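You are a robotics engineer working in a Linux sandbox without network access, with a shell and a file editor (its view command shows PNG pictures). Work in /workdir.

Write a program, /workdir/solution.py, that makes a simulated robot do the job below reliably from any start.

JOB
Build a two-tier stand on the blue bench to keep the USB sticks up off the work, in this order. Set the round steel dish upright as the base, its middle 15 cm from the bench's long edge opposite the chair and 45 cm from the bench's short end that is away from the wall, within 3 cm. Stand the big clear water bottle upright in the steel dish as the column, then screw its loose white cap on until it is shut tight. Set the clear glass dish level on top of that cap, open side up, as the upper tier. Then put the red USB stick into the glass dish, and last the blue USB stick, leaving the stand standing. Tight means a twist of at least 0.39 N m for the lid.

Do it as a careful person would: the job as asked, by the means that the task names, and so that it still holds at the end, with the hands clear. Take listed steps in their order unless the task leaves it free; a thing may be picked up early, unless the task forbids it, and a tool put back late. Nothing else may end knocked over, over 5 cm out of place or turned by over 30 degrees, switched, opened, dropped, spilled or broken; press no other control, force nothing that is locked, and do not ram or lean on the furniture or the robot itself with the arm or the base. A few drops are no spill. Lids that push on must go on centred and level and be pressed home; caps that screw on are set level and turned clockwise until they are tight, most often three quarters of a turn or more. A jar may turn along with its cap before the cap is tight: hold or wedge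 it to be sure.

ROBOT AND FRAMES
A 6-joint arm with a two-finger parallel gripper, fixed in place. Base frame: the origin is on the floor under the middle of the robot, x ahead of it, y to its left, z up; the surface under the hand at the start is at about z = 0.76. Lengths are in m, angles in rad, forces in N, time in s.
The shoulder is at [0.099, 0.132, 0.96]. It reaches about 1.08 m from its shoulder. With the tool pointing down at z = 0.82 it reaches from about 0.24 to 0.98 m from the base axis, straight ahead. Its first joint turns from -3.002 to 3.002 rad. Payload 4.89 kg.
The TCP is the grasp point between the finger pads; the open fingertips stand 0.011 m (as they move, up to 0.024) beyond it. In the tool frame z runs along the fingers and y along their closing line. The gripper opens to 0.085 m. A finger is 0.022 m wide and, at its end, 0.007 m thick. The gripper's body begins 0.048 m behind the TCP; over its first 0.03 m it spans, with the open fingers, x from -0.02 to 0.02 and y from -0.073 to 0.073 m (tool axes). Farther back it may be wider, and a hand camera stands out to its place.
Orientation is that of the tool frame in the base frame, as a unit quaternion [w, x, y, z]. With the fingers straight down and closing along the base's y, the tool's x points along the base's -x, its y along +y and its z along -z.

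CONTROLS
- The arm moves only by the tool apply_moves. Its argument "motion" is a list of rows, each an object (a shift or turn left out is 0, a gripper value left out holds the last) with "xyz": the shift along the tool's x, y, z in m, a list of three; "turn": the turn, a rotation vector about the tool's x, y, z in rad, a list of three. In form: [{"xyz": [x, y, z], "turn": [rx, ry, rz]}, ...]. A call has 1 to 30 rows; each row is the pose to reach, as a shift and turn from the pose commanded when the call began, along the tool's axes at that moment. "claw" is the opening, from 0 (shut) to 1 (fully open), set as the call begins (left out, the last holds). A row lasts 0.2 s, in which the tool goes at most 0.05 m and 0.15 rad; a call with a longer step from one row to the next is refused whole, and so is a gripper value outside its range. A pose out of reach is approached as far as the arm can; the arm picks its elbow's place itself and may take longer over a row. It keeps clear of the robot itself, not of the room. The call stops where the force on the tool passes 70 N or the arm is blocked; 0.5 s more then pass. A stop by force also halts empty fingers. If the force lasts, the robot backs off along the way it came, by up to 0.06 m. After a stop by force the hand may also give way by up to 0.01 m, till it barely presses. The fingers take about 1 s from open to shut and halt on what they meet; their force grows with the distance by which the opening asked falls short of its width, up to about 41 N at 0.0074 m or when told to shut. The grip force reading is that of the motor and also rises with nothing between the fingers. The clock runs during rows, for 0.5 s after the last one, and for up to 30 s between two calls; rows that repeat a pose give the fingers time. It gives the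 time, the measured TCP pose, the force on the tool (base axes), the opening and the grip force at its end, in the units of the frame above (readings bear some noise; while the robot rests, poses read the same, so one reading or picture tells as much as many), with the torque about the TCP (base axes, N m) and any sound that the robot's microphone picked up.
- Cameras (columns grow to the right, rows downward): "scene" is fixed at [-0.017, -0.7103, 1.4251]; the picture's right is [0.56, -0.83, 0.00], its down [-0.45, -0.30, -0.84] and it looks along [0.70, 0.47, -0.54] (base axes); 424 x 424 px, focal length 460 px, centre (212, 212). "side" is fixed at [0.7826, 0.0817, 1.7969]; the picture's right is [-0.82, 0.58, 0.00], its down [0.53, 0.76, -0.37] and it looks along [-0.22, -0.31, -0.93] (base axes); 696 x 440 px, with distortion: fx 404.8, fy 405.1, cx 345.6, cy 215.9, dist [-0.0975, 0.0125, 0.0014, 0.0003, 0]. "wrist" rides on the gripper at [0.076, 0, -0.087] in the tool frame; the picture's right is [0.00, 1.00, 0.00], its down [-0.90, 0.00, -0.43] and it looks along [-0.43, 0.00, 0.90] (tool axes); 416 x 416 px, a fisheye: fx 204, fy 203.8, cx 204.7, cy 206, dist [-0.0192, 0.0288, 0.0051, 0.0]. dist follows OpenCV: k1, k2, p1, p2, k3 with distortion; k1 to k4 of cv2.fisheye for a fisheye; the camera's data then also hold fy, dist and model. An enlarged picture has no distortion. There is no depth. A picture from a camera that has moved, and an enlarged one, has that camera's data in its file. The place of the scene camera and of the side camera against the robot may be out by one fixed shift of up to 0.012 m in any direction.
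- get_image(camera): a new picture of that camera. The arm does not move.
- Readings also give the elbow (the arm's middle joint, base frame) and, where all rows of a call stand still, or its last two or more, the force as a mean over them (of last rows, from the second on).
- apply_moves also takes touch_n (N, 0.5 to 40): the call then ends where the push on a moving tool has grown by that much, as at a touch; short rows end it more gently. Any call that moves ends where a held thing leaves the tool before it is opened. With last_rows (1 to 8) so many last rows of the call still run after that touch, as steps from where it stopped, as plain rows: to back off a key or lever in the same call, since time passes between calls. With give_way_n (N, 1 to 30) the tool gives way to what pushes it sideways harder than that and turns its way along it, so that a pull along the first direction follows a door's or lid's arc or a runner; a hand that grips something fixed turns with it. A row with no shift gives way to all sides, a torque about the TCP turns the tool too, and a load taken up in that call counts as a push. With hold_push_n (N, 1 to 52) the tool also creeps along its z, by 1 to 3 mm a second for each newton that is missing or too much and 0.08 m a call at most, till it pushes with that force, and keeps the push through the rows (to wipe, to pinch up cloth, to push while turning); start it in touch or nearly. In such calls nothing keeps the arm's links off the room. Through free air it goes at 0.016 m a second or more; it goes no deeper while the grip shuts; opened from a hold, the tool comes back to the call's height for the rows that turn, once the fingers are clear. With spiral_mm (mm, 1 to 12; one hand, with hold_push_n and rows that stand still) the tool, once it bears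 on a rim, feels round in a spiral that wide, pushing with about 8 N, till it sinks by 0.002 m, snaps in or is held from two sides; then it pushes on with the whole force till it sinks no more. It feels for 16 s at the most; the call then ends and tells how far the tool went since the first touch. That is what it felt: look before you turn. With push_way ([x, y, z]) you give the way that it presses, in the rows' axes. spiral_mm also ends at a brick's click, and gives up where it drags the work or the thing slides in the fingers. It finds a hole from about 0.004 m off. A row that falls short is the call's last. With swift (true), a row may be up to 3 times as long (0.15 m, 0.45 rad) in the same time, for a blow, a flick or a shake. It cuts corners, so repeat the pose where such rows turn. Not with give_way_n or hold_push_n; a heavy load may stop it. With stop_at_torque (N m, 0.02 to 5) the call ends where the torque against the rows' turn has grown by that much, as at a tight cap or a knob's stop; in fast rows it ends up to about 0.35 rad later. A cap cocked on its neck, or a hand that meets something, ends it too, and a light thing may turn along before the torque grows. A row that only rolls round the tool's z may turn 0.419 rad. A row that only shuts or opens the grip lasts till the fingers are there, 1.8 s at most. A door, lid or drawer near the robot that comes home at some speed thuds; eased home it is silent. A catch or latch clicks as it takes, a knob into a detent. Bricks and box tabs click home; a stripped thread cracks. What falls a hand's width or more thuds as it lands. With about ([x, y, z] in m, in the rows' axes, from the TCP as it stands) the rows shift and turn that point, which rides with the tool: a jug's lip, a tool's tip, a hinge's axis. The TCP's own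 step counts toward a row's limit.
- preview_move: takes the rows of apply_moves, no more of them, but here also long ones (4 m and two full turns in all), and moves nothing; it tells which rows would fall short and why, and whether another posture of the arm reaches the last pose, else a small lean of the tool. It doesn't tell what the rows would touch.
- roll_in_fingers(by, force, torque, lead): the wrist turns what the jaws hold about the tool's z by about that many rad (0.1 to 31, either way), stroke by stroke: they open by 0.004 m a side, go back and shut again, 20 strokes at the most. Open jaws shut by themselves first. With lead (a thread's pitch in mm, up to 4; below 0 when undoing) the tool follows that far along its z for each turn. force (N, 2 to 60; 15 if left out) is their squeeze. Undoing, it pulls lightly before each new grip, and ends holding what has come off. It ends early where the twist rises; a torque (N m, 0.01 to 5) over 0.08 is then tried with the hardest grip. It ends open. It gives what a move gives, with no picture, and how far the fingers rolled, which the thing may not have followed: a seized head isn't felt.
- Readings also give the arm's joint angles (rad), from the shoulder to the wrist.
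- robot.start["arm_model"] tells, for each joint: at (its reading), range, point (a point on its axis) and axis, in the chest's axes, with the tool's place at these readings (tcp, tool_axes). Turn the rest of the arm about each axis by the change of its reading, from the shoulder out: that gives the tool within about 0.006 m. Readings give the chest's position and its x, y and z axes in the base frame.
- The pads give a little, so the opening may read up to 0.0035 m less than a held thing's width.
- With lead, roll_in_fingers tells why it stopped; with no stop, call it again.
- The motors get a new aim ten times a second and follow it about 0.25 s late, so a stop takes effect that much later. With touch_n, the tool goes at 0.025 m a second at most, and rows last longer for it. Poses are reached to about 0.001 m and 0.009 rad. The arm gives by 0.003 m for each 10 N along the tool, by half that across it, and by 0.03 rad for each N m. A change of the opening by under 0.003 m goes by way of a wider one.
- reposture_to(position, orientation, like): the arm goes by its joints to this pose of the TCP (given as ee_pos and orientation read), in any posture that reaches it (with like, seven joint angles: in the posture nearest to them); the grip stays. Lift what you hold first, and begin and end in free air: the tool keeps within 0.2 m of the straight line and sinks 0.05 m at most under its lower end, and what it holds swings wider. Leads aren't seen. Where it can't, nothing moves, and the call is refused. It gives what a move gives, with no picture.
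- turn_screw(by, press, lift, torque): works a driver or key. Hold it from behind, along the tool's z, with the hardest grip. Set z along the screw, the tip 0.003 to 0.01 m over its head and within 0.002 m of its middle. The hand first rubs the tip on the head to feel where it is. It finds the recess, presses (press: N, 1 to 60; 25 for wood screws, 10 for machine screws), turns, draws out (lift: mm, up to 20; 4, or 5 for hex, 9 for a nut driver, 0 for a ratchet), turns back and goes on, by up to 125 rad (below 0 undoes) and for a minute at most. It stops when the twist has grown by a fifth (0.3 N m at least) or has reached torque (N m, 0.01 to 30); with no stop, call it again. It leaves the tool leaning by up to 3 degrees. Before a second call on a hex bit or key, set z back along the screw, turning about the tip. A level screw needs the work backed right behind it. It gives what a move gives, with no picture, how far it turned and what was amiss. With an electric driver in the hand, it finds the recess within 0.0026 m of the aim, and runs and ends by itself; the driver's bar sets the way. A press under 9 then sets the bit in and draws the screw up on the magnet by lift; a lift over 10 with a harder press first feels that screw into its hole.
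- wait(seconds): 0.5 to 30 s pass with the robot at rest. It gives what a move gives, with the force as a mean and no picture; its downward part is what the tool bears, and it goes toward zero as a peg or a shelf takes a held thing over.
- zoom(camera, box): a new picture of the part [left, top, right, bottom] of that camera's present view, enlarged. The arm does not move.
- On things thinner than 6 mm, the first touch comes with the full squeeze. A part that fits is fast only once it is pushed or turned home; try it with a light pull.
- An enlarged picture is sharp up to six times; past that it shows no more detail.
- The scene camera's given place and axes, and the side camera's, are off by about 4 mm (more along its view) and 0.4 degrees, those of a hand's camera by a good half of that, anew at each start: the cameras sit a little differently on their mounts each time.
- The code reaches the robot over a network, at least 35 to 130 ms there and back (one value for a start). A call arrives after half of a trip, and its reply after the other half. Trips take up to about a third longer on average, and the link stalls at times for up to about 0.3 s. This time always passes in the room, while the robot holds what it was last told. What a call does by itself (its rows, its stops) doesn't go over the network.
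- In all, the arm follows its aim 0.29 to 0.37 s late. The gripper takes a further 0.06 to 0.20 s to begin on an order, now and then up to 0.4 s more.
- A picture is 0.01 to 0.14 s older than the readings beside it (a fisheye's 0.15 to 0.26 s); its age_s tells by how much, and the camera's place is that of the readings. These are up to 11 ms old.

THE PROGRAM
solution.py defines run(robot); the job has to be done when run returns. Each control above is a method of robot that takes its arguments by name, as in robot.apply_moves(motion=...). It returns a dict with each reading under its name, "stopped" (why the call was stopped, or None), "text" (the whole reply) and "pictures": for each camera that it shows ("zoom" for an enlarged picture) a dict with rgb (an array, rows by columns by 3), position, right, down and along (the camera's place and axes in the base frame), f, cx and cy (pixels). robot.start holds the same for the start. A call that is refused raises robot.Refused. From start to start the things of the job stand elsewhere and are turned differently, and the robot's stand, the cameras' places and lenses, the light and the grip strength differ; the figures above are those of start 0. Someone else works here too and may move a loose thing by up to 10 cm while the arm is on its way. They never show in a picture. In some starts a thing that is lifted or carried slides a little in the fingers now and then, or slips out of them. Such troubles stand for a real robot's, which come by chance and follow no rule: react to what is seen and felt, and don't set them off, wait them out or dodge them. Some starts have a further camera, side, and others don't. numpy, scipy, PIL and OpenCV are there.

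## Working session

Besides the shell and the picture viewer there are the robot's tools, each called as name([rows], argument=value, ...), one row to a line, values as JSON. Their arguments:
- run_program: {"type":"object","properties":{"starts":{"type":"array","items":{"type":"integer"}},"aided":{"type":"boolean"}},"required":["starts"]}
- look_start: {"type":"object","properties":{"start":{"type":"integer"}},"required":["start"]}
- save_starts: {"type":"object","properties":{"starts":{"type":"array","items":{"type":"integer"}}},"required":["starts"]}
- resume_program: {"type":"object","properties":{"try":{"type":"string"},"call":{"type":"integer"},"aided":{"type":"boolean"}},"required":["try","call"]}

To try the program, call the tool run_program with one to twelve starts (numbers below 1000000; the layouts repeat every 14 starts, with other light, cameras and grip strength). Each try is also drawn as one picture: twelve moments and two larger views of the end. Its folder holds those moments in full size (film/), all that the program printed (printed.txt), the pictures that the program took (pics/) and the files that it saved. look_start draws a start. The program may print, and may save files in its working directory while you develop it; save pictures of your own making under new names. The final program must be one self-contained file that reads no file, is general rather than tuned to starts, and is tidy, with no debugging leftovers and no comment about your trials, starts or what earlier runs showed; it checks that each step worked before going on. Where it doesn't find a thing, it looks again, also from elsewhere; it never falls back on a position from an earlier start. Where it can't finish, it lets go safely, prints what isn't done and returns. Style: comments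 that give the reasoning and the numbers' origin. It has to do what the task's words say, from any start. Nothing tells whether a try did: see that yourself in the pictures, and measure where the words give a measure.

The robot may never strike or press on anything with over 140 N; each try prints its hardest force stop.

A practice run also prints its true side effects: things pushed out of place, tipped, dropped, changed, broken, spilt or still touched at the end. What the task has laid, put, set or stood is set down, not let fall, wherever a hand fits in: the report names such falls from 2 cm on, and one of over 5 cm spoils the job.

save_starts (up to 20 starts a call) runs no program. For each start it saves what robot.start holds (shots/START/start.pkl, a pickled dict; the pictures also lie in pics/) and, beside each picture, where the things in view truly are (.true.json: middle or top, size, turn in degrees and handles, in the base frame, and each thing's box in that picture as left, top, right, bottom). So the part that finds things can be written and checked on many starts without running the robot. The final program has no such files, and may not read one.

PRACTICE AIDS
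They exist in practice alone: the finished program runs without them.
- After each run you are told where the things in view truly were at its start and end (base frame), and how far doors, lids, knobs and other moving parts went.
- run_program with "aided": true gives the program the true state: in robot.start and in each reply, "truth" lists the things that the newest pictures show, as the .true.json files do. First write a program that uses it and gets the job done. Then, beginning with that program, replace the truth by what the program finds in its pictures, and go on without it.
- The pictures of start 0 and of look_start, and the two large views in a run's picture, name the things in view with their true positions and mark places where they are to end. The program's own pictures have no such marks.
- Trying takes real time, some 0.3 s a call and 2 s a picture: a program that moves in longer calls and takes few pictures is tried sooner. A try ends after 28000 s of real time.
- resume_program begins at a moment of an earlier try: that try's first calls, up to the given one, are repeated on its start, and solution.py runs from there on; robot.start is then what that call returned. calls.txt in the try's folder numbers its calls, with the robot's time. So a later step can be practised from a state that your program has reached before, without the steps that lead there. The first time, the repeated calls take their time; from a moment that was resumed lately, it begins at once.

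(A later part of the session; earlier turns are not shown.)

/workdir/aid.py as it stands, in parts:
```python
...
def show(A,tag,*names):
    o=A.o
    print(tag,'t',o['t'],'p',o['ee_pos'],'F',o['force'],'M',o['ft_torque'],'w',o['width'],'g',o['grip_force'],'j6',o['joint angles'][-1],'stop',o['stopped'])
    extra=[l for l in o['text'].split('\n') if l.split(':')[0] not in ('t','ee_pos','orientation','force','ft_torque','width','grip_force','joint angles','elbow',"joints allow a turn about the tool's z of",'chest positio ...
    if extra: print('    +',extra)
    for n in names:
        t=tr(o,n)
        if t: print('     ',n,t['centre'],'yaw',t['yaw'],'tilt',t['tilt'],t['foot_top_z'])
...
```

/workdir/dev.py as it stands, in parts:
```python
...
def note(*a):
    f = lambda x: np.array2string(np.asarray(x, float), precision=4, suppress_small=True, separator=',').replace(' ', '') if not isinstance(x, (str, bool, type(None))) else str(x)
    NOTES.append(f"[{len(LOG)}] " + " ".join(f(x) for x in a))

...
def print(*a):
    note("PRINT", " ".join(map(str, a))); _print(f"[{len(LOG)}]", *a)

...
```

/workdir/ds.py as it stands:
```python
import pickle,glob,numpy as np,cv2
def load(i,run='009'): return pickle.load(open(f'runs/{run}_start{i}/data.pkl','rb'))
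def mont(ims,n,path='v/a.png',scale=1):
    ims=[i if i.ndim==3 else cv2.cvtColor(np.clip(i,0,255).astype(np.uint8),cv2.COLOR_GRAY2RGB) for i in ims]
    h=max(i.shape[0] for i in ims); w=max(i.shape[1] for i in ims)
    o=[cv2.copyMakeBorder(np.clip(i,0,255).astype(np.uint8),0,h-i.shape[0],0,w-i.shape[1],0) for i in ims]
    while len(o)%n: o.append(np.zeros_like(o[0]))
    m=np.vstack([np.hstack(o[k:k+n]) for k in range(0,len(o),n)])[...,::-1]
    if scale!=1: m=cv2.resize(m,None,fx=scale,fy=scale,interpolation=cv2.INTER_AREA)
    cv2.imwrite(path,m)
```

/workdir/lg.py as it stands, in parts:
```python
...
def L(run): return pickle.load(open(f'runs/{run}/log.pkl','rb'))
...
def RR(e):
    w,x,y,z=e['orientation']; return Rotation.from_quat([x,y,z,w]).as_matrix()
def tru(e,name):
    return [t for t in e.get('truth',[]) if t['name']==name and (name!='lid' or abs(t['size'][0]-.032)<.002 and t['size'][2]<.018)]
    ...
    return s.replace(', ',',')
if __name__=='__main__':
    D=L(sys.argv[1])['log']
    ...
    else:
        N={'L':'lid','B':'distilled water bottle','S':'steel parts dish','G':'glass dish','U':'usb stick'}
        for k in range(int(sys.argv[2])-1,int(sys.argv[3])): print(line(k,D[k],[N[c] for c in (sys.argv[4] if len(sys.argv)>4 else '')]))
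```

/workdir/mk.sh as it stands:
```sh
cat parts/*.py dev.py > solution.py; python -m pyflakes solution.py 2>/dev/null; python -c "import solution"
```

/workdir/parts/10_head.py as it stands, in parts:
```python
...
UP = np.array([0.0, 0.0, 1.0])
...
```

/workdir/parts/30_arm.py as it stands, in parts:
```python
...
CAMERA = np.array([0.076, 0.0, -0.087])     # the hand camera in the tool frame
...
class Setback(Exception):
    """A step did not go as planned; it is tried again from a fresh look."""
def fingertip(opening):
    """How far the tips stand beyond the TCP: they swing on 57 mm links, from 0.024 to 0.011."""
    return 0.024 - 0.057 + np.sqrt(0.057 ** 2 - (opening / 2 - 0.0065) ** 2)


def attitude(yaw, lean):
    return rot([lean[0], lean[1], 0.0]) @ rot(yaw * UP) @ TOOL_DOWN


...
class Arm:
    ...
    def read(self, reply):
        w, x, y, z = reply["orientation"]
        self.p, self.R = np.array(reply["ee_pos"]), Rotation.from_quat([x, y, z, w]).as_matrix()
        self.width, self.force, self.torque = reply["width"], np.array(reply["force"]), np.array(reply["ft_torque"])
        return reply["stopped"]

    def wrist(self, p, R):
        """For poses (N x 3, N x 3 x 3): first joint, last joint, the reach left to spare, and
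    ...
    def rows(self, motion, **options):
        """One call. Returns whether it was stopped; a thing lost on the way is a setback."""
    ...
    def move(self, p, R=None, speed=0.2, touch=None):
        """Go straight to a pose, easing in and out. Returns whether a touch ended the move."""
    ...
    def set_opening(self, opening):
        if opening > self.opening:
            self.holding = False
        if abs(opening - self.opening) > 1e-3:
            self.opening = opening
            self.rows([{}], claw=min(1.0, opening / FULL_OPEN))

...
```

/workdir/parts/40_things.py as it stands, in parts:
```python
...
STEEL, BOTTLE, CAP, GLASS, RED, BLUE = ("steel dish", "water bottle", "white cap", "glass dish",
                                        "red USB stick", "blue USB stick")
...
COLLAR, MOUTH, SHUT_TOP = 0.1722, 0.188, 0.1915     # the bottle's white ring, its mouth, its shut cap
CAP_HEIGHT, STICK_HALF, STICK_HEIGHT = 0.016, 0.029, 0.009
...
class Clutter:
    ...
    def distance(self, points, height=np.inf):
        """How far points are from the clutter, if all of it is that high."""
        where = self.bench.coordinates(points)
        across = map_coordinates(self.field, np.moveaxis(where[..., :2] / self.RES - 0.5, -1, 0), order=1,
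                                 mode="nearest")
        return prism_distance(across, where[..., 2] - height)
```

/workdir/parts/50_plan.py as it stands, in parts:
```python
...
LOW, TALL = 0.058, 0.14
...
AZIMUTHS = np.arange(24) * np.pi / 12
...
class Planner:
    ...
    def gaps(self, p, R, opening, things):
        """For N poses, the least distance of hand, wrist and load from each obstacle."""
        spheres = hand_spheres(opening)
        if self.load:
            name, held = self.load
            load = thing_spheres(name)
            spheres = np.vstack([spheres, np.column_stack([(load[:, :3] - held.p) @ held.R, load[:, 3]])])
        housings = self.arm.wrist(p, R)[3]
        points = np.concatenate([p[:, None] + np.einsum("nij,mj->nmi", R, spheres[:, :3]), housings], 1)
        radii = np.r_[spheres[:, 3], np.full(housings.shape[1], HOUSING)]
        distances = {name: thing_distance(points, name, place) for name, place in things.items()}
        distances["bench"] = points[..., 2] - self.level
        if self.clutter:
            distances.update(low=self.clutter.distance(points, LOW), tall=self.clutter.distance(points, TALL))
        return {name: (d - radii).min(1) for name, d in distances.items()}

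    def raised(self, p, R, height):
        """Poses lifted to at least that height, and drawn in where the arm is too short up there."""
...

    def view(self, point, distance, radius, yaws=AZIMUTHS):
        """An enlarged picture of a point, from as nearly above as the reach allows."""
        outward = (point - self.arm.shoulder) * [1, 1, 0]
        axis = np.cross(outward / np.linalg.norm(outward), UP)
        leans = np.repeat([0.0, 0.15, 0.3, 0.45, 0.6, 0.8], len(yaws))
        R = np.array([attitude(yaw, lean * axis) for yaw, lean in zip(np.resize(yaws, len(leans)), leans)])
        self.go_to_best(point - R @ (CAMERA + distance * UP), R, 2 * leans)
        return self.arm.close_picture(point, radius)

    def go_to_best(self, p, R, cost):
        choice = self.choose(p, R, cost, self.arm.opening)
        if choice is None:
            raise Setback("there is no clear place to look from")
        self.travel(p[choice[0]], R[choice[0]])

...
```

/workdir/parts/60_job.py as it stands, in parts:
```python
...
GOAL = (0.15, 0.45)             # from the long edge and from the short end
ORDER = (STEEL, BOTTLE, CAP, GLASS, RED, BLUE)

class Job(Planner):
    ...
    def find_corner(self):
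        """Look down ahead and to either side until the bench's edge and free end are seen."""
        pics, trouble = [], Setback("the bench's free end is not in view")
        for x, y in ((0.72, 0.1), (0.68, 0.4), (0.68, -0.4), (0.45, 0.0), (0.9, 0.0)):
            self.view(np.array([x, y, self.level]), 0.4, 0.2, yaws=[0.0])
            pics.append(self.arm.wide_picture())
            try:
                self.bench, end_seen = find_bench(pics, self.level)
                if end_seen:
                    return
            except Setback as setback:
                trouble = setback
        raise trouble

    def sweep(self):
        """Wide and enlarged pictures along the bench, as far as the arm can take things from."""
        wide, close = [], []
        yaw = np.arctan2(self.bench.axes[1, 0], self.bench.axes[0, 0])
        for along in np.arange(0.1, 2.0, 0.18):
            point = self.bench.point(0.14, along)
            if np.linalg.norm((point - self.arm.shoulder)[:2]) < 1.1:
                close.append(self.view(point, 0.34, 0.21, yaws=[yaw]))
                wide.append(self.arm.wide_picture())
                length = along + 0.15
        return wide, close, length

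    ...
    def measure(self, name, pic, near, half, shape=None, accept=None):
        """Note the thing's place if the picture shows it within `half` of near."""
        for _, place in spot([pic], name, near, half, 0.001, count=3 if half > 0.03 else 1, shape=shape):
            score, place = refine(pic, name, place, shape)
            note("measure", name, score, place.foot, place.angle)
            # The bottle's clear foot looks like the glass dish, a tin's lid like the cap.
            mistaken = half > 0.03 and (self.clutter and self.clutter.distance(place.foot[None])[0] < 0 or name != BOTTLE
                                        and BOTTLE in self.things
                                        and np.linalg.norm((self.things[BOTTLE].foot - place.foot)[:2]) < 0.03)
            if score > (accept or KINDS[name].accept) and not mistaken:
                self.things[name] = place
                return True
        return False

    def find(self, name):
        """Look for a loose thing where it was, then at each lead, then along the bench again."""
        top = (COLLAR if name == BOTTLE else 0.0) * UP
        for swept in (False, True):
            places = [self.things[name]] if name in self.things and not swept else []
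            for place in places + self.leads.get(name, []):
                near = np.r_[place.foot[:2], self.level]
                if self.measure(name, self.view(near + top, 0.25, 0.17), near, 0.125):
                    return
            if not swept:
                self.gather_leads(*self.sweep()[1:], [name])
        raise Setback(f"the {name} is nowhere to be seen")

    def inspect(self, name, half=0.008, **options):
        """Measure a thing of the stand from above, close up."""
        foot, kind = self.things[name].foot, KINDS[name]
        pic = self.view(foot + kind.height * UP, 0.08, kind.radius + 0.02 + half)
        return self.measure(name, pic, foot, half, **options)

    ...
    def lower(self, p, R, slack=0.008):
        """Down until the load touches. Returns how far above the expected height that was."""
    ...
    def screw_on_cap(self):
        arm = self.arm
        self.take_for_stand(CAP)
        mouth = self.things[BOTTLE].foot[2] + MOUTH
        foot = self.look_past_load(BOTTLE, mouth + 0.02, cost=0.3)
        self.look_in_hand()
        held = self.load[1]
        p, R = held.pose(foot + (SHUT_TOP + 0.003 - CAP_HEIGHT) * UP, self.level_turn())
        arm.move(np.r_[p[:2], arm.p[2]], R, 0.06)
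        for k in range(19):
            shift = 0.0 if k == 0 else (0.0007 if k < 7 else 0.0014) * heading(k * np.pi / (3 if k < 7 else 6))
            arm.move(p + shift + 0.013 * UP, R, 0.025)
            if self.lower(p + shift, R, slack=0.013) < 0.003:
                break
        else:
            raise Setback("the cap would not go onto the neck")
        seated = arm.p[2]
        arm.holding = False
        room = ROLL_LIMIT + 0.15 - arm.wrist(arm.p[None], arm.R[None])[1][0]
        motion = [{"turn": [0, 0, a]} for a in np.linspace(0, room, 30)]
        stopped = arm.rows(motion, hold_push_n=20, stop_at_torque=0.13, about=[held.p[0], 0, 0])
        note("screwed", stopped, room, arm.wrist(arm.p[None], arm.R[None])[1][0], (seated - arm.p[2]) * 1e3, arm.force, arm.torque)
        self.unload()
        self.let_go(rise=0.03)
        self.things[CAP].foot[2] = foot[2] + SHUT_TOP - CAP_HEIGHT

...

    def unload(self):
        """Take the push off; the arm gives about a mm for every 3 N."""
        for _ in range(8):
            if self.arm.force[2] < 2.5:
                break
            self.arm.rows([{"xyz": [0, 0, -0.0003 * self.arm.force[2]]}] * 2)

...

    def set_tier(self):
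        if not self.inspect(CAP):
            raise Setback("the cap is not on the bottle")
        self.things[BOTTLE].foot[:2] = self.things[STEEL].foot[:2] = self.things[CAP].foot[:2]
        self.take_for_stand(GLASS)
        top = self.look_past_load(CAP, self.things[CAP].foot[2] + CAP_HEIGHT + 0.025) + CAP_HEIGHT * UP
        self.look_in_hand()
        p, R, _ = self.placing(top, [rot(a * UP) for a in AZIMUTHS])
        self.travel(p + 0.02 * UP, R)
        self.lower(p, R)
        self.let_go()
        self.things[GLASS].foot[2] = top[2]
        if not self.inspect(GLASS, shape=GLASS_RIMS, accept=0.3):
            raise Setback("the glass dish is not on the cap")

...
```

```bash
cd /workdir; cat runs/014*/o.txt | sed 's/, /,/g'
```

```text
touch 0.018 [709.9 -95.6 979.8] [-0.3,0.5,0.9] [-0.07,-0.03,0.03] 0.0181 B [0.71,-0.096] 0 L [0.71,-0.096] yaw 22.0 121.0 -84.0 stopped in row 13: the force o
push [710.2 -95.7 979.3] [-1.2,1.1,15.6] [0.01,0.07,0.0] 0.0181 B [0.711,-0.096] 0 L [0.711,-0.096] yaw 22.0 121.0 -84.0 
push [710.5 -95.9 978.9] [-2.4,0.8,30.5] [0.07,0.2,0.0] 0.0194 B [0.711,-0.096] 0 L [0.711,-0.096] yaw 22.0 121.0 -84.0 
push [710.5 -95.8 978.7] [-3.1,1.2,45.9] [0.09,0.19,-0.04] 0.0194 B [0.711,-0.096] 0 L [0.711,-0.096] yaw 22.0 121.0 -84.0 
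push [710.7 -96.  978.5] [-5.0,3.1,63.1] [0.14,0.34,-0.01] 0.0201 B [0.711,-0.096] 0 L [0.711,-0.096] yaw 22.0 121.0 -84.0 
push [710.4 -95.6 978.6] [-3.3,1.8,60.7] [0.12,0.3,0.0] 0.0189 B [0.711,-0.096] 0 L [0.711,-0.096] yaw 22.0 121.0 -84.0 
turn [710.6 -95.2 978.6] [-3.5,0.7,62.0] [0.06,0.36,0.38] 0.0194 B [0.711,-0.096] 0 L [0.711,-0.096] yaw 14.0 113.0 -84.0 
turn [710.8 -95.6 978.6] [-2.0,0.5,64.5] [0.02,0.34,0.31] 0.019 B [0.711,-0.096] 0 L [0.711,-0.096] yaw 6.0 108.0 -84.0 
turn [710.9 -95.8 978.7] [-1.5,-0.5,62.7] [0.03,0.32,0.51] 0.019 B [0.712,-0.097] 0 L [0.712,-0.097] yaw -2.0 108.0 -84.0 
turn [710.6 -95.8 978.7] [-1.6,-1.3,61.9] [0.01,0.34,0.51] 0.019 B [0.711,-0.097] 0 L [0.711,-0.097] yaw -10.0 109.0 -85.0 
turn [710.4 -96.  978.7] [-1.6,-0.9,65.4] [0.04,0.37,0.5] 0.019 B [0.711,-0.097] 0 L [0.711,-0.097] yaw -18.0 109.0 -85.0 
turn [710.6 -96.2 978.7] [-2.4,-0.8,62.3] [0.1,0.29,0.52] 0.019 B [0.711,-0.097] 0 L [0.711,-0.097] yaw -27.0 109.0 -85.0 
up [ 708.7  -97.  1000.5] [0.0,0.5,0.1] [-0.04,0.01,-0.03] 0.0181 B [0.711,-0.097] 0 L [0.711,-0.097] yaw -27.0 109.0 -86.0 
touch 0.02 [711.3 -97.2 979.5] [-0.2,0.4,0.4] [0.0,0.01,0.0] 0.0204 B [0.711,-0.097] 0 L [0.711,-0.097] yaw -27.0 109.0 -86.0 stopped in row 14: the force o
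push [712.  -97.1 978.9] [-1.9,0.9,16.4] [0.05,0.07,-0.01] 0.0205 B [0.711,-0.097] 0 L [0.711,-0.097] yaw -27.0 109.0 -86.0 
push [712.2 -97.2 978.7] [-2.5,1.0,32.3] [0.09,0.23,-0.03] 0.0209 B [0.711,-0.097] 0 L [0.711,-0.097] yaw -27.0 109.0 -86.0 
push [711.9 -97.1 978.4] [-3.1,1.8,45.9] [0.1,0.2,0.01] 0.0217 B [0.711,-0.097] 0 L [0.712,-0.097] yaw -27.0 109.0 -86.0 
push [711.7 -97.3 978.4] [-4.1,2.8,62.4] [0.2,0.32,-0.02] 0.022 B [0.712,-0.097] 0 L [0.712,-0.098] yaw -27.0 109.0 -86.0 
push [711.5 -97.  978.4] [-4.0,1.5,62.3] [0.12,0.26,0.01] 0.0222 B [0.712,-0.097] 0 L [0.712,-0.097] yaw -27.0 109.0 -86.0 
turn [711.9 -96.6 978.1] [0.5,2.5,62.8] [0.1,0.15,0.47] 0.0222 B [0.713,-0.097] 0 L [0.713,-0.097] yaw -35.0 108.0 -86.0 
turn [712.8 -97.1 978.1] [0.0,0.3,62.8] [-0.01,0.04,0.46] 0.0222 B [0.714,-0.097] 0 L [0.714,-0.098] yaw -43.0 109.0 -86.0 
turn [712.9 -97.3 978.1] [-0.4,1.3,61.6] [0.0,0.18,0.47] 0.0222 B [0.714,-0.098] 0 L [0.714,-0.098] yaw -51.0 108.0 -87.0 
turn [712.8 -97.  978.1] [-0.4,1.2,64.4] [-0.06,0.15,0.55] 0.0227 B [0.714,-0.098] 0 L [0.714,-0.098] yaw -59.0 107.0 -87.0 
turn [712.9 -97.  978.1] [-1.8,0.1,61.5] [-0.07,0.15,0.57] 0.0222 B [0.714,-0.098] 0 L [0.714,-0.098] yaw -67.0 107.0 -87.0 
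turn [712.6 -97.1 978.1] [0.4,-0.3,64.2] [-0.14,0.19,0.53] 0.0222 B [0.714,-0.098] 0 L [0.713,-0.098] yaw -75.0 107.0 -88.0 
up [710.3 -96.  999.7] [0.2,-0.2,-0.2] [0.03,-0.03,-0.01] 0.0193 B [0.713,-0.098] 0 L [0.713,-0.098] yaw -76.0 108.0 -88.0 
touch 0.022 [713.4 -98.1 979.4] [-0.1,-0.8,0.8] [0.0,0.0,0.02] 0.0224 B [0.713,-0.098] 0 L [0.713,-0.098] yaw -76.0 108.0 -88.0 stopped in row 14: the force o
push [713.8 -98.3 979. ] [-2.1,0.2,15.8] [0.03,0.08,-0.01] 0.0224 B [0.714,-0.098] 0 L [0.714,-0.098] yaw -76.0 108.0 -88.0 
push [713.9 -97.  978.4] [-3.1,2.6,29.8] [0.14,0.13,0.01] 0.0217 B [0.714,-0.099] 0 L [0.714,-0.099] yaw -76.0 108.0 -88.0 
push [713.8 -97.3 977.6] [-4.3,1.4,43.8] [-0.05,0.26,-0.06] 0.0242 B [0.714,-0.099] 1 L [0.715,-0.1] yaw -76.0 108.0 -88.0 
push [713.5 -97.  977.3] [-4.0,4.5,60.8] [0.25,0.27,-0.01] 0.0253 B [0.714,-0.099] 1 L [0.714,-0.1] yaw -76.0 108.0 -88.0 
push [713.6 -96.7 977.2] [-3.6,4.3,61.8] [0.14,0.3,-0.04] 0.0253 B [0.714,-0.099] 0 L [0.714,-0.099] yaw -76.0 108.0 -88.0 
turn [714.  -96.3 977.1] [-1.5,4.3,63.9] [0.18,0.32,0.47] 0.0259 B [0.715,-0.098] 0 L [0.715,-0.099] yaw -83.0 107.0 -89.0 
turn [714.2 -95.7 977.2] [-1.4,3.1,61.5] [0.09,0.28,0.54] 0.0259 B [0.715,-0.098] 0 L [0.715,-0.098] yaw -88.0 106.0 -89.0 
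turn [714.1 -95.8 977.2] [-1.8,1.9,62.7] [0.12,0.24,0.33] 0.0256 B [0.715,-0.098] 0 L [0.715,-0.098] yaw -95.0 106.0 -90.0 
turn [714.3 -95.5 977.2] [-1.6,1.8,62.3] [0.11,0.24,0.5] 0.0256 B [0.715,-0.098] 0 L [0.715,-0.098] yaw -102.0 107.0 -90.0 
turn [714.4 -96.  977.1] [0.1,0.0,62.9] [0.18,0.21,0.45] 0.0256 B [0.715,-0.098] 0 L [0.715,-0.098] yaw -110.0 107.0 -91.0 
turn [714.2 -96.5 977. ] [-1.3,-0.2,63.3] [0.18,0.11,0.51] 0.0256 B [0.714,-0.098] 0 L [0.714,-0.098] yaw -118.0 107.0 -91.0 
up [711.9 -95.5 999.4] [-0.7,-0.8,-0.1] [0.0,0.02,0.01] 0.0214 B [0.714,-0.098] 0 L [0.714,-0.098] yaw -119.0 107.0 -91.0 
touch 0.02 [713.8 -97.7 979.7] [0.6,-0.4,1.4] [0.02,0.0,0.0] 0.0196 B [0.714,-0.098] 0 L [0.714,-0.098] yaw -119.0 107.0 -91.0 stopped in row 13: the force o
push [714.1 -97.9 979.2] [-1.9,0.3,15.6] [0.04,0.13,0.01] 0.0196 B [0.714,-0.098] 0 L [0.714,-0.099] yaw -119.0 107.0 -91.0 
push [714.2 -98.5 978.8] [-2.6,1.8,32.0] [0.17,0.15,0.01] 0.0203 B [0.714,-0.099] 0 L [0.715,-0.099] yaw -119.0 107.0 -91.0 
push [714.7 -98.2 978.6] [-5.2,2.0,48.5] [0.16,0.33,0.05] 0.0212 B [0.715,-0.099] 0 L [0.715,-0.099] yaw -119.0 107.0 -91.0 
push [714.1 -98.1 978.6] [-4.3,1.4,59.3] [0.1,0.35,0.0] 0.0216 B [0.715,-0.099] 0 L [0.715,-0.099] yaw -119.0 107.0 -91.0 
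push [714.1 -97.8 978.5] [-3.9,1.9,62.3] [-0.02,0.33,-0.02] 0.0219 B [0.715,-0.099] 0 L [0.715,-0.099] yaw -119.0 107.0 -91.0 
turn [714.8 -97.3 978.2] [-2.6,4.0,63.8] [0.18,0.31,0.46] 0.0219 B [0.715,-0.098] 0 L [0.715,-0.098] yaw -126.0 106.0 -92.0 
turn [714.9 -97.5 978.2] [-2.2,1.7,62.2] [0.38,0.24,0.44] 0.0215 B [0.716,-0.097] 0 L [0.716,-0.097] yaw -134.0 107.0 -93.0 
turn [714.9 -97.2 978.2] [-0.2,1.0,62.9] [0.21,0.29,0.57] 0.0219 B [0.716,-0.098] 0 L [0.715,-0.098] yaw -142.0 107.0 -93.0 
turn [715.  -97.3 978.2] [-2.2,1.4,63.1] [0.28,0.19,0.48] 0.0219 B [0.716,-0.097] 0 L [0.716,-0.097] yaw -150.0 107.0 -93.0 
turn [714.8 -97.3 978.2] [-1.3,0.4,63.2] [0.26,0.15,0.49] 0.0219 B [0.715,-0.097] 0 L [0.715,-0.097] yaw -159.0 106.0 -94.0 
turn [714.8 -97.5 978.1] [-2.2,1.7,63.8] [0.36,0.17,0.47] 0.0223 B [0.716,-0.097] 0 L [0.716,-0.097] yaw -167.0 106.0 -94.0 
up [ 712.6  -96.4 1000. ] [0.1,0.2,0.3] [0.0,0.01,-0.01] 0.0194 B [0.715,-0.097] 0 L [0.715,-0.097] yaw -168.0 107.0 -94.0 
```

```bash
cd /workdir; python - <<'E'
s=open('parts/50_plan.py').read()
s=s.replace('''            distances.update(low=self.clutter.distance(points, LOW), tall=self.clutter.distance(points, TALL))
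''','''            distances.update(low=self.clutter.distance(points, LOW), tall=self.clutter.distance(points, TALL))
        else:                   # until the bench is mapped, the bottle might be anywhere
            distances["unknown"] = distances["bench"] - MOUTH - 0.01
''')
s=s.replace('''        self.go_to_best(point - R @ (CAMERA + distance * UP), R, 2 * leans)''','''        self.go_to_best(point - R @ CAMERA - R[:, :, 2] * (height / np.cos(leans))[:, None], R, 2 * leans)''').replace("def view(self, point, distance,","def view(self, point, height,").replace('"""An enlarged picture of a point, from as nearly above as the reach allows."""','"""An enlarged picture of a point, from that much higher and as nearly over it as the reach allows."""')
open('parts/50_plan.py','w').write(s)
s=open('parts/60_job.py').read()
s=s.replace("self.level]), 0.4, 0.2,","self.level]), 0.48, 0.2,").replace("self.view(point, 0.34, 0.21","self.view(point, 0.42, 0.21").replace("near + top, 0.25, 0.17)","near + top, 0.22 if name == BOTTLE else 0.33, 0.17)").replace("* UP, 0.08, kind.radius","* UP, 0.17, kind.radius")
a=s.index("    def unload(self"); b=s.index("    def set_tier")
s=s[:a]+'''    def bear(self, push, turn=0.0):
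        """One step toward that downward push, turning clockwise, and giving way to side forces.
        Measured: the arm springs by 1 mm for 2.2 N along the tool and for about 9 N across it."""
        force = self.arm.R.T @ self.arm.force
        shift = np.r_[force[:2] / 9000, np.clip((push + force[2]) / 2200, -0.015, 0.008)]
        self.arm.rows([{"xyz": (k * shift).tolist(), "turn": [0, 0, k * turn]} for k in (0.25, 0.5, 0.75, 1.0)])

    def unload(self):
        for _ in range(8):
            if self.arm.force[2] > 2.5:
                self.bear(0.0)

    def tighten_cap(self):
        arm = self.arm
        if not self.inspect(CAP):
            raise Setback("the cap is not on the bottle")
        top = self.things[CAP].foot + CAP_HEIGHT * UP
        R = np.array([attitude(a, (0, 0)) for a in AZIMUTHS])
        p = np.tile(top + fingertip(0.018) * UP, (len(R), 1))
        arm.set_opening(0.018)
        self.go_to_best(p + 0.02 * UP, R, abs(arm.wrist(p, R)[1] + 1.0))
        self.lower(p[0], arm.aim[1])
        twists = [0.0, 0.0]
        for k in range(16):
            self.bear(PRESS, 0.15 * (arm.force[2] > PRESS - 8))
            twists.append(arm.torque[2])
            note("twist", arm.p, arm.force, arm.torque, arm.width)
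            if np.mean(twists[-3:]) > 0.46 or arm.p[2] < p[0, 2] - 0.004:
                break
        self.unload()
        arm.move(arm.p + 0.02 * UP, speed=0.04)
        if np.sort(twists)[-3:].mean() < 0.44:
            raise Setback("the cap is not tight")

'''+s[b:]
s=s.replace("ORDER = (","PRESS = 63                      # under the 70 N at which the arm stops\nORDER = (")
s=s.replace("            arm.move(p + shift + 0.013 * UP, R, 0.025)\n","            arm.move(p + shift + 0.013 * UP, R, 0.025)\n").replace("(0.0007 if k < 7 else 0.0014)","(0.0009 if k < 7 else 0.0018)")
s=s.replace('''        arm.holding = False
        room''','''        arm.holding = False
        note("seated after", k)
        room''')
open('parts/60_job.py','w').write(s)
E
sh mk.sh
cat > ev.py <<'E'
from lg import *
import glob
N=['steel parts dish','distilled water bottle','lid','glass dish','usb stick']
def events(run):
    D=L(run)['log']; last={}; prev=None; out=[]; hand={}
    for k,e in enumerate(D):
        if 'ee_pos' not in e: continue
        p=np.array(e['ee_pos']); R=RR(e); held=e['grip_force']>5
        for n in N:
            ts=tru(e,n)
            for t in ts:
                c=np.array(t['centre']); key=n
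                if n=='usb stick':
                    known=[q for q in last if q.startswith('usb')]
                    if len(ts)==2: key='usb%d'%ts.index(t)
                    else: key=min(known,key=lambda q:np.linalg.norm(last[q][0]-c)) if known else 'usb?'
                    if key=='usb?' or (len(ts)==1 and len(known)<2): continue
                rel=R.T@(c-p); near=np.linalg.norm(rel[:2])<.045 and rel[2]<(.11 if 'bottle' in n else .045) and rel[2]>-.02
                if held and near:
                    if key in hand and (np.linalg.norm(rel-hand[key][0])>.0018): out.append(f"{k+1} slide {key[:6]} {((rel-hand[key][0])*1e3).round(1)} tilt {hand[key][1]}->{t['tilt']} z{c[2]}")
                    elif key in hand and abs(t['tilt']-hand[key][1])>2 and 'usb' not in key: out.append(f"{k+1} tilt {key[:6]} {hand[key][1]}->{t['tilt']}")
                    hand[key]=(rel,t['tilt'])
                else:
                    was=hand.pop(key,None)
                    if key in last and np.linalg.norm(c-last[key][0])>(.006 if was is None else .008) or (was is not None and t['tilt']>5):
                        out.append(f"{k+1} {'released' if was is not None else 'MOVED'} {key[:6]} {last[key][0]}->{c} tilt {t['tilt']} yaw {last[key][2]}->{t['yaw']} hand {p.round(2)} d {np.linalg.norm(p-last[key][0]):.2f} since {last[key][1]} {(e.get('stopped') or '')[:45]}")
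                last[key]=(c,k+1,t['yaw'])
    return out
if __name__=='__main__':
    for r in sorted(glob.glob(f'runs/{sys.argv[1]}_start*'),key=lambda r:int(r.split('start')[1])):
        print(r[5:]); [print('  ',x) for x in events(r[5:])]
E
python ev.py 010
```

```text
010_start0
   243 slide distil [-1.  -0.8 -2.8] tilt 0->0 z0.858
   275 slide lid [-0.7 -0.2  1.8] tilt 1->1 z0.948
   356 slide lid [0.8 1.7 0.9] tilt 0->0 z0.947
   359 slide lid [-0.  -0.1 -7.8] tilt 0->0 z0.947
   410 released usb0 [ 0.712 -0.09   0.977]->[ 0.712 -0.09   0.964] tilt 0 yaw -60.0->-60.0 hand [ 0.72 -0.1   1.  ] d 0.02 since 409 
```

run_program(starts=[1,2,3,4,5,6], aided=true)

```text
start 1: the program ran to its end; ended at 443 s after 283 calls; force stops 0; side effects: none; picture: runs/015_start1/film.png
truly, at the start (base frame, m): steel parts dish middle [0.736, -0.241, 0.768], turned -86.0 degrees; bare bench strip top [0.74, -0.65, 0.76], turned 90.0 degrees; distilled water bottle middle [0.765, -0.048, 0.854], turned -165.0 degrees; glass dish middle [0.658, -0.651, 0.775], turned 55.0 degrees; lid middle [0.72, 0.12, 0.768], turned 90.0 degrees; usb stick middle [0.653, 0.148, 0.764], turned 92.0 degrees; usb stick middle [0.768, -0.375, 0.764], turned 162.0 degrees
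truly, at the end (base frame, m): steel parts dish middle [0.761, -0.148, 0.768], turned -84.0 degrees; bare bench strip top [0.74, -0.65, 0.76], turned 90.0 degrees; distilled water bottle middle [0.763, -0.151, 0.858], turned 135.0 degrees; glass dish middle [0.763, -0.15, 0.97], turned 55.0 degrees; lid middle [0.763, -0.151, 0.947], turned -66.0 degrees; usb stick middle [0.763, -0.151, 0.964], turned 149.0 degrees; usb stick middle [0.762, -0.15, 0.973], turned -132.0 degrees; lid middle [0.92, -0.385, 0.878], turned 100.0 degrees; solder reel middle [0.93, -0.07, 0.772], turned 90.0 degrees; battery tester middle [0.975, -0.2, 0.767], turned 90.0 degrees; battery test button middle [1.009, -0.169, 0.775], slid to -0.0 (shut 0.0, open 0.002); alcohol bottle middle [0.92, -0.385, 0.821], turned 100.0 degrees; soldering station plug middle [0.925, 0.06, 0.794], turned 90.0 degrees; soldering station cord middle [1.008, 0.059, 0.781]; soldering iron rest middle [1.105, -0.085, 0.784], turned 90.0 degrees; soldering iron middle [1.105, -0.085, 0.796], turned 90.0 degrees
truly, parts that move: soldering station dial turns from 0 (shut) to 240 (open) degrees: 0 at the start, 0 to 0 on the way, 0 at the end; battery test button slides from 0 (shut) to 2 (open) mm: -0 at the start, -0 to -0 on the way, -0 at the end; soldering station power switch turns from -12 (shut) to 12 (open) degrees: -12 at the start, -12 to -12 on the way, -12 at the end; straight tweezers leg turns from 0 (shut) to 2 (open) degrees: -0 at the start, -0 to -0 on the way, -0 at the end
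[94] base: it slipped out of the fingers
[283] done

start 2: the program ran to its end; ended at 437 s after 277 calls; force stops 0; side effects: none; picture: runs/015_start2/film.png
truly, at the start (base frame, m): steel parts dish middle [0.754, -0.15, 0.768], turned -166.0 degrees; bare bench strip top [0.74, -0.55, 0.76], turned 90.0 degrees; distilled water bottle middle [0.732, 0.083, 0.854], turned 102.0 degrees; glass dish middle [0.753, -0.595, 0.775], turned -179.0 degrees; lid middle [0.72, 0.22, 0.768], turned 90.0 degrees; usb stick middle [0.631, -0.007, 0.764], turned -42.0 degrees; usb stick middle [0.801, -0.281, 0.764], turned 57.0 degrees
truly, at the end (base frame, m): steel parts dish middle [0.758, -0.045, 0.768], turned -152.0 degrees; bare bench strip top [0.74, -0.55, 0.76], turned 90.0 degrees; distilled water bottle middle [0.761, -0.046, 0.858], turned 65.0 degrees; glass dish middle [0.762, -0.047, 0.97], turned -134.0 degrees; lid middle [0.761, -0.046, 0.947], turned -71.0 degrees; usb stick middle [0.762, -0.047, 0.964], turned -16.0 degrees; usb stick middle [0.762, -0.047, 0.973], turned 84.0 degrees; lid middle [0.92, -0.285, 0.878], turned 100.0 degrees; solder reel middle [0.93, 0.03, 0.772], turned 90.0 degrees; battery tester middle [0.975, -0.1, 0.767], turned 90.0 degrees; alcohol bottle middle [0.92, -0.285, 0.821], turned 100.0 degrees; battery test button middle [1.009, -0.069, 0.775], slid to -0.0 (shut 0.0, open 0.002); soldering station plug middle [0.925, 0.16, 0.794], turned 90.0 degrees; soldering station cord middle [1.009, 0.159, 0.781]; soldering iron rest middle [1.105, 0.015, 0.784], turned 90.0 degrees; soldering iron middle [1.105, 0.015, 0.796], turned 90.0 degrees
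truly, parts that move: soldering station dial turns from 0 (shut) to 240 (open) degrees: 0 at the start, 0 to 0 on the way, 0 at the end; soldering station power switch turns from -12 (shut) to 12 (open) degrees: -12 at the start, -12 to -12 on the way, -12 at the end; battery test button slides from 0 (shut) to 2 (open) mm: -0 at the start, -0 to -0 on the way, -0 at the end; straight tweezers leg turns from 0 (shut) to 2 (open) degrees: -0 at the start, -0 to -0 on the way, -0 at the end
[188] tier: the glass dish is no longer where it was
[277] done

start 3: the program ran to its end; ended at 484 s after 301 calls; force stops 0; side effects: none; picture: runs/015_start3/film.png
truly, at the start (base frame, m): steel parts dish middle [0.881, -0.128, 0.768], turned -165.0 degrees; bare bench strip top [0.79, -0.6, 0.76], turned 90.0 degrees; distilled water bottle middle [0.871, 0.114, 0.854], turned -161.0 degrees; glass dish middle [0.811, -0.583, 0.775], turned 172.0 degrees; lid middle [0.77, 0.17, 0.768], turned 90.0 degrees; usb stick middle [0.719, -0.108, 0.764], turned 70.0 degrees; usb stick middle [0.896, -0.255, 0.764], turned 85.0 degrees
truly, at the end (base frame, m): steel parts dish middle [0.81, -0.099, 0.768], turned -169.0 degrees; bare bench strip top [0.79, -0.6, 0.76], turned 90.0 degrees; distilled water bottle middle [0.813, -0.101, 0.858], turned 138.0 degrees; glass dish middle [0.814, -0.101, 0.97], turned -173.0 degrees; lid middle [0.813, -0.101, 0.947], turned -80.0 degrees; usb stick middle [0.813, -0.101, 0.964], turned 165.0 degrees; usb stick middle [0.814, -0.101, 0.973], turned 86.0 degrees; lid middle [0.97, -0.335, 0.878], turned 100.0 degrees; alcohol bottle middle [0.97, -0.335, 0.821], turned 100.0 degrees; battery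 tester middle [1.025, -0.15, 0.767], turned 90.0 degrees; solder reel middle [0.98, -0.02, 0.772], turned 90.0 degrees; battery test button middle [1.059, -0.119, 0.775], slid to -0.0 (shut 0.0, open 0.002); soldering station plug middle [0.975, 0.11, 0.794], turned 90.0 degrees; flux tin lid middle [1.015, -0.42, 0.776], turned 90.0 degrees; suction cup middle [1.142, -0.303, 0.781], turned 120.0 degrees; soldering station cord middle [1.059, 0.109, 0.781]
truly, parts that move: battery test button slides from 0 (shut) to 2 (open) mm: -0 at the start, -0 to -0 on the way, -0 at the end; soldering station dial turns from 0 (shut) to 240 (open) degrees: 0 at the start, 0 to 0 on the way, 0 at the end; soldering station power switch turns from -12 (shut) to 12 (open) degrees: -12 at the start, -12 to -12 on the way, -12 at the end; straight tweezers leg turns from 0 (shut) to 2 (open) degrees: -0 at the start, -0 to -0 on the way, -0 at the end
[186] tighten: the cap is not tight
[301] done

start 4: the program ran to its end; ended at 588 s after 380 calls; force stops 0; side effects: none; picture: runs/015_start4/film.png
truly, at the start (base frame, m): steel parts dish middle [0.742, -0.086, 0.768], turned 48.0 degrees; bare bench strip top [0.79, -0.6, 0.76], turned 90.0 degrees; distilled water bottle middle [0.693, 0.098, 0.854], turned -71.0 degrees; glass dish middle [0.823, -0.626, 0.775], turned -104.0 degrees; lid middle [0.77, 0.17, 0.768], turned 90.0 degrees; usb stick middle [0.691, 0.246, 0.764], turned 82.0 degrees; usb stick middle [0.829, -0.342, 0.764], turned -8.0 degrees
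truly, at the end (base frame, m): steel parts dish middle [0.807, -0.097, 0.768], turned 45.0 degrees; bare bench strip top [0.79, -0.6, 0.76], turned 90.0 degrees; distilled water bottle middle [0.809, -0.1, 0.858], turned -125.0 degrees; glass dish middle [0.81, -0.098, 0.97], turned -83.0 degrees; lid middle [0.809, -0.1, 0.947], turned 59.0 degrees; usb stick middle [0.81, -0.098, 0.964], turned 44.0 degrees; usb stick middle [0.811, -0.098, 0.973], turned 124.0 degrees; solder reel middle [0.98, -0.02, 0.772], turned 90.0 degrees; soldering station plug middle [0.975, 0.11, 0.794], turned 90.0 degrees; battery tester middle [1.025, -0.15, 0.767], turned 90.0 degrees; battery test button middle [1.059, -0.119, 0.775], slid to -0.0 (shut 0.0, open 0.002); lid middle [0.97, -0.335, 0.878], turned 100.0 degrees; soldering station cord middle [1.058, 0.109, 0.781]; alcohol bottle middle [0.97, -0.335, 0.821], turned 100.0 degrees; charging pad plug middle [0.975, 0.25, 0.794], turned 90.0 degrees; soldering iron rest middle [1.155, -0.035, 0.784], turned 90.0 degrees
truly, parts that move: battery test button slides from 0 (shut) to 2 (open) mm: -0 at the start, -0 to -0 on the way, -0 at the end; soldering station dial turns from 0 (shut) to 240 (open) degrees: 0 at the start, 0 to 0 on the way, 0 at the end; soldering station power switch turns from -12 (shut) to 12 (open) degrees: -12 at the start, -12 to -12 on the way, -12 at the end; straight tweezers leg turns from 0 (shut) to 2 (open) degrees: -0 at the start, -0 to -0 on the way, -0 at the end
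[175] cap: the water bottle is no longer where it was
[219] tighten: the cap is not tight
[380] done

start 5: the program ran to its end; ended at 658 s after 418 calls; force stops 0; side effects: none; picture: runs/015_start5/film.png
truly, at the start (base frame, m): steel parts dish middle [0.693, -0.499, 0.768], turned 177.0 degrees; bare bench strip top [0.79, -0.65, 0.76], turned 90.0 degrees; distilled water bottle middle [0.872, -0.032, 0.854], turned 166.0 degrees; glass dish middle [0.785, -0.637, 0.775], turned 81.0 degrees; lid middle [0.77, 0.12, 0.768], turned 90.0 degrees; usb stick middle [0.744, -0.031, 0.764], turned 79.0 degrees; usb stick middle [0.883, -0.174, 0.764], turned 96.0 degrees
truly, at the end (base frame, m): steel parts dish middle [0.81, -0.149, 0.768], turned -178.0 degrees; bare bench strip top [0.79, -0.65, 0.76], turned 90.0 degrees; distilled water bottle middle [0.813, -0.147, 0.858], turned 56.0 degrees; glass dish middle [0.812, -0.146, 0.97], turned 112.0 degrees; lid middle [0.813, -0.147, 0.947], turned -100.0 degrees; usb stick middle [0.812, -0.146, 0.964], turned 151.0 degrees; usb stick middle [0.813, -0.145, 0.973], turned 48.0 degrees; solder reel middle [0.98, -0.07, 0.772], turned 90.0 degrees; lid middle [0.97, -0.385, 0.878], turned 100.0 degrees; soldering station plug middle [0.975, 0.06, 0.794], turned 90.0 degrees; battery tester middle [1.025, -0.2, 0.767], turned 90.0 degrees; battery test button middle [1.059, -0.169, 0.775], slid to -0.0 (shut 0.0, open 0.002); alcohol bottle middle [0.97, -0.385, 0.821], turned 100.0 degrees; soldering station cord middle [1.058, 0.059, 0.781]; soldering iron rest middle [1.155, -0.085, 0.784], turned 90.0 degrees; soldering iron middle [1.155, -0.085, 0.796], turned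 90.0 degrees
truly, parts that move: battery test button slides from 0 (shut) to 2 (open) mm: -0 at the start, -0 to -0 on the way, -0 at the end; soldering station dial turns from 0 (shut) to 240 (open) degrees: 0 at the start, 0 to 0 on the way, 0 at the end; soldering station power switch turns from -12 (shut) to 12 (open) degrees: -12 at the start, -12 to -12 on the way, -12 at the end; straight tweezers leg turns from 0 (shut) to 2 (open) degrees: -0 at the start, -0 to -0 on the way, -0 at the end
[232] tighten: the cap is not tight
[263] tighten: the cap is not tight
[345] red: the fingers missed the red USB stick
[418] done

start 6: the program ran to its end; ended at 491 s after 297 calls; force stops 0; side effects: none; picture: runs/015_start6/film.png
truly, at the start (base frame, m): steel parts dish middle [0.697, -0.175, 0.768], turned 111.0 degrees; bare bench strip top [0.74, -0.55, 0.76], turned 90.0 degrees; distilled water bottle middle [0.84, 0.08, 0.854], turned 17.0 degrees; glass dish middle [0.678, -0.388, 0.775], turned -20.0 degrees; lid middle [0.72, 0.22, 0.768], turned 90.0 degrees; usb stick middle [0.764, 0.206, 0.764], turned 78.0 degrees; usb stick middle [0.853, -0.187, 0.764], turned 1.0 degrees
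truly, at the end (base frame, m): steel parts dish middle [0.76, -0.048, 0.768], turned 124.0 degrees; bare bench strip top [0.74, -0.55, 0.76], turned 90.0 degrees; distilled water bottle middle [0.76, -0.05, 0.858], turned -98.0 degrees; glass dish middle [0.761, -0.051, 0.97], turned -5.0 degrees; lid middle [0.76, -0.05, 0.947], turned -84.0 degrees; usb stick middle [0.761, -0.051, 0.964], turned 30.0 degrees; usb stick middle [0.761, -0.051, 0.973], turned -49.0 degrees; lid middle [0.92, -0.285, 0.878], turned 100.0 degrees; solder reel middle [0.93, 0.03, 0.772], turned 90.0 degrees; battery tester middle [0.975, -0.1, 0.767], turned 90.0 degrees; battery test button middle [1.009, -0.069, 0.775], slid to -0.0 (shut 0.0, open 0.002); alcohol bottle middle [0.92, -0.285, 0.821], turned 100.0 degrees; soldering station plug middle [0.925, 0.16, 0.794], turned 90.0 degrees; soldering station cord middle [1.008, 0.159, 0.781]; soldering iron rest middle [1.105, 0.015, 0.784], turned 90.0 degrees; soldering iron middle [1.105, 0.015, 0.796], turned 90.0 degrees
truly, parts that move: soldering station dial turns from 0 (shut) to 240 (open) degrees: 0 at the start, 0 to 0 on the way, 0 at the end; battery test button slides from 0 (shut) to 2 (open) mm: -0 at the start, -0 to -0 on the way, -0 at the end; soldering station power switch turns from -12 (shut) to 12 (open) degrees: -12 at the start, -12 to -12 on the way, -12 at the end; straight tweezers leg turns from 0 (shut) to 2 (open) degrees: -0 at the start, -0 to -0 on the way, -0 at the end
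[115] bottle: it slipped out of the fingers
[156] cap: it slipped out of the fingers
[297] done
```

```bash
cd /workdir; python ev.py 015 | grep -v "slide lid.*z0.94\|released usb.*0.96[34]\] tilt 0" | cut -c1-200; for i in 1 2 3 4 5 6; do echo "== $i"; grep -h "in hand\|seated\|screwed" runs/015_start$i/notes.txt | cut -c1-110 | tr '\n' ';' | sed 's/in hand //g; s/USB stick//g'; echo; done
```

```text
015_start1
   94 released steel  [ 0.733 -0.242  0.785]->[ 0.686 -0.261  0.768] tilt 0 yaw -85.0->-83.0 hand [ 0.69 -0.26  0.93] d 0.15 since 93 stopped in row 10: the held thing left the to
   168 slide distil [-0.3 -0.1 -2.6] tilt 0->0 z0.858
015_start2
   155 slide distil [ 1.1  0.1 -2.9] tilt 0->0 z0.858
   186 MOVED glass  [ 0.753 -0.595  0.775]->[ 0.694 -0.638  0.775] tilt 0 yaw -179.0->-179.0 hand [ 0.75 -0.59  0.85] d 0.08 since 185 
015_start3
015_start4
   173 slide lid [ 0.3 -0.3 -2.1] tilt 0->0 z0.982
   261 slide glass  [-2.  -0.2 -0.6] tilt 0->1 z1.002
   289 slide usb0 [0.2 0.  1.8] tilt 1->0 z1.018
015_start5
   341 MOVED usb0 [ 0.744 -0.031  0.764]->[ 0.729 -0.08   0.764] tilt 0 yaw 79.0->79.0 hand [ 0.75 -0.03  0.83] d 0.07 since 339 
   342 MOVED usb0 [ 0.729 -0.08   0.764]->[ 0.721 -0.107  0.764] tilt 0 yaw 79.0->79.0 hand [ 0.74 -0.03  0.83] d 0.08 since 341 
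   378 slide glass  [-0.9  2.5 -0.8] tilt 0->0 z0.97
015_start6
   114 MOVED distil [0.839 0.08  0.854]->[0.84  0.08  0.865] tilt 0 yaw 15.0->15.0 hand [0.84 0.08 0.98] d 0.12 since 113 
   115 MOVED distil [0.84  0.08  0.865]->[ 0.822 -0.103  0.854] tilt 0 yaw 15.0->-28.0 hand [ 0.82 -0.11  0.99] d 0.23 since 114 stopped in row 13: the held thing left the to
   156 released lid [0.719 0.22  0.783]->[0.717 0.112 0.768] tilt 0 yaw 90.0->157.0 hand [0.72 0.07 0.93] d 0.21 since 155 stopped in row 18: the held thing left the to
   180 slide distil [-0.  -0.2 -2.7] tilt 0->0 z0.858
== 1
[137] water bottle 0.5575 [0.2803,0.0374,0.] 0.0269;[162] white cap 0.6957 [0.0632,-0.0968,-0.] 0.0312;[167] seated after 0.;[168] screwed True 5.7028 1.9866 2.6 [-0.7,-0.8,1.6] [-0.02,0.03,-0.03];[216] glass dish 0.4864 [-0.0144,0.2028,0.] 0.069;[245] red  0.7971 [-0.3302,0.0022,0.] 0.0178;[273] blue  0.56 [-0.336,0.4696,-0.] 0.018;
== 2
[121] water bottle 0.3811 [0.1255,-0.0228,0.] 0.0272;[147] white cap 0.7406 [1.2437,-0.1604,-0.] 0.0315;[154] seated after 1.;[155] screwed True 5.5653 1.9943 2.9 [0.4,-0.4,1.1] [0.04,0.07,-0.01];[211] glass dish 0.5835 [-0.2313,-0.1791,0.] 0.0692;[241] red  0.8277 [2.3783,-0.2868,-0.] 0.018;[268] blue  0.3408 [1.188,0.0686,-0.] 0.0179;
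== 3
[131] water bottle 0.538 [-0.0703,0.0583,-0.] 0.0268;[157] white cap 0.7069 [0.0091,-0.1504,-0.] 0.0318;[161] seated after 0.;[162] screwed True 5.6217 1.9816 2.7 [-0.1,0.3,2.1] [-0.05,0.02,-0.07];[234] glass dish 0.3264 [0.0353,0.0836,-0.] 0.0695;[263] red  0.7681 [-1.1222,-0.3029,0.] 0.0179;[292] blue  0.51 [0.9576,-0.1678,-0.] 0.0178;
== 4
[153] water bottle 0.3983 [0.4014,0.212,-0.] 0.0265;[195] white cap 0.6726 [0.2545,0.0326,0.] 0.0312;[199] seated after 0.;[200] screwed True 5.6171 1.9616 2.7 [0.3,0.,1.2] [-0.08,-0.02,-0.06];[267] glass dish 0.1613 [1.2928,0.3619,0.] 0.0681;[295] red  0.851 [-0.6924,0.3299,-0.] 0.0179;[370] blue  0.285 [-0.5371,0.2313,-0.] 0.0181;
== 5
[154] water bottle 0.5302 [0.0398,0.023,0.] 0.0267;[183] white cap 0.6373 [-1.6607,-0.8722,0.] 0.0317;[200] seated after 4.;[201] screwed True 5.678 1.9676 3.1 [-0.3,0.4,1.2] [0.02,-0.04,-0.04];[321] glass dish 0.3324 [-0.1248,-0.3334,-0.] 0.0695;[371] red  0.8112 [-1.144,-0.0641,0.] 0.0182;[407] blue  0.5614 [-1.2702,0.064,-0.] 0.0178;
== 6
[136] water bottle 0.4879 [-0.3172,0.151,0.] 0.0271;[175] white cap 0.6844 [-0.0643,-0.3327,-0.] 0.0319;[179] seated after 0.;[180] screwed True 5.5666 1.9802 2.7 [0.6,1.1,1.2] [0.05,0.07,-0.04];[233] glass dish 0.3339 [0.1025,0.1756,-0.] 0.0693;[261] red  0.8972 [0.5643,-0.0488,-0.] 0.0177;[288] blue  0.5877 [-0.2575,-0.0504,-0.] 0.0181;
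```

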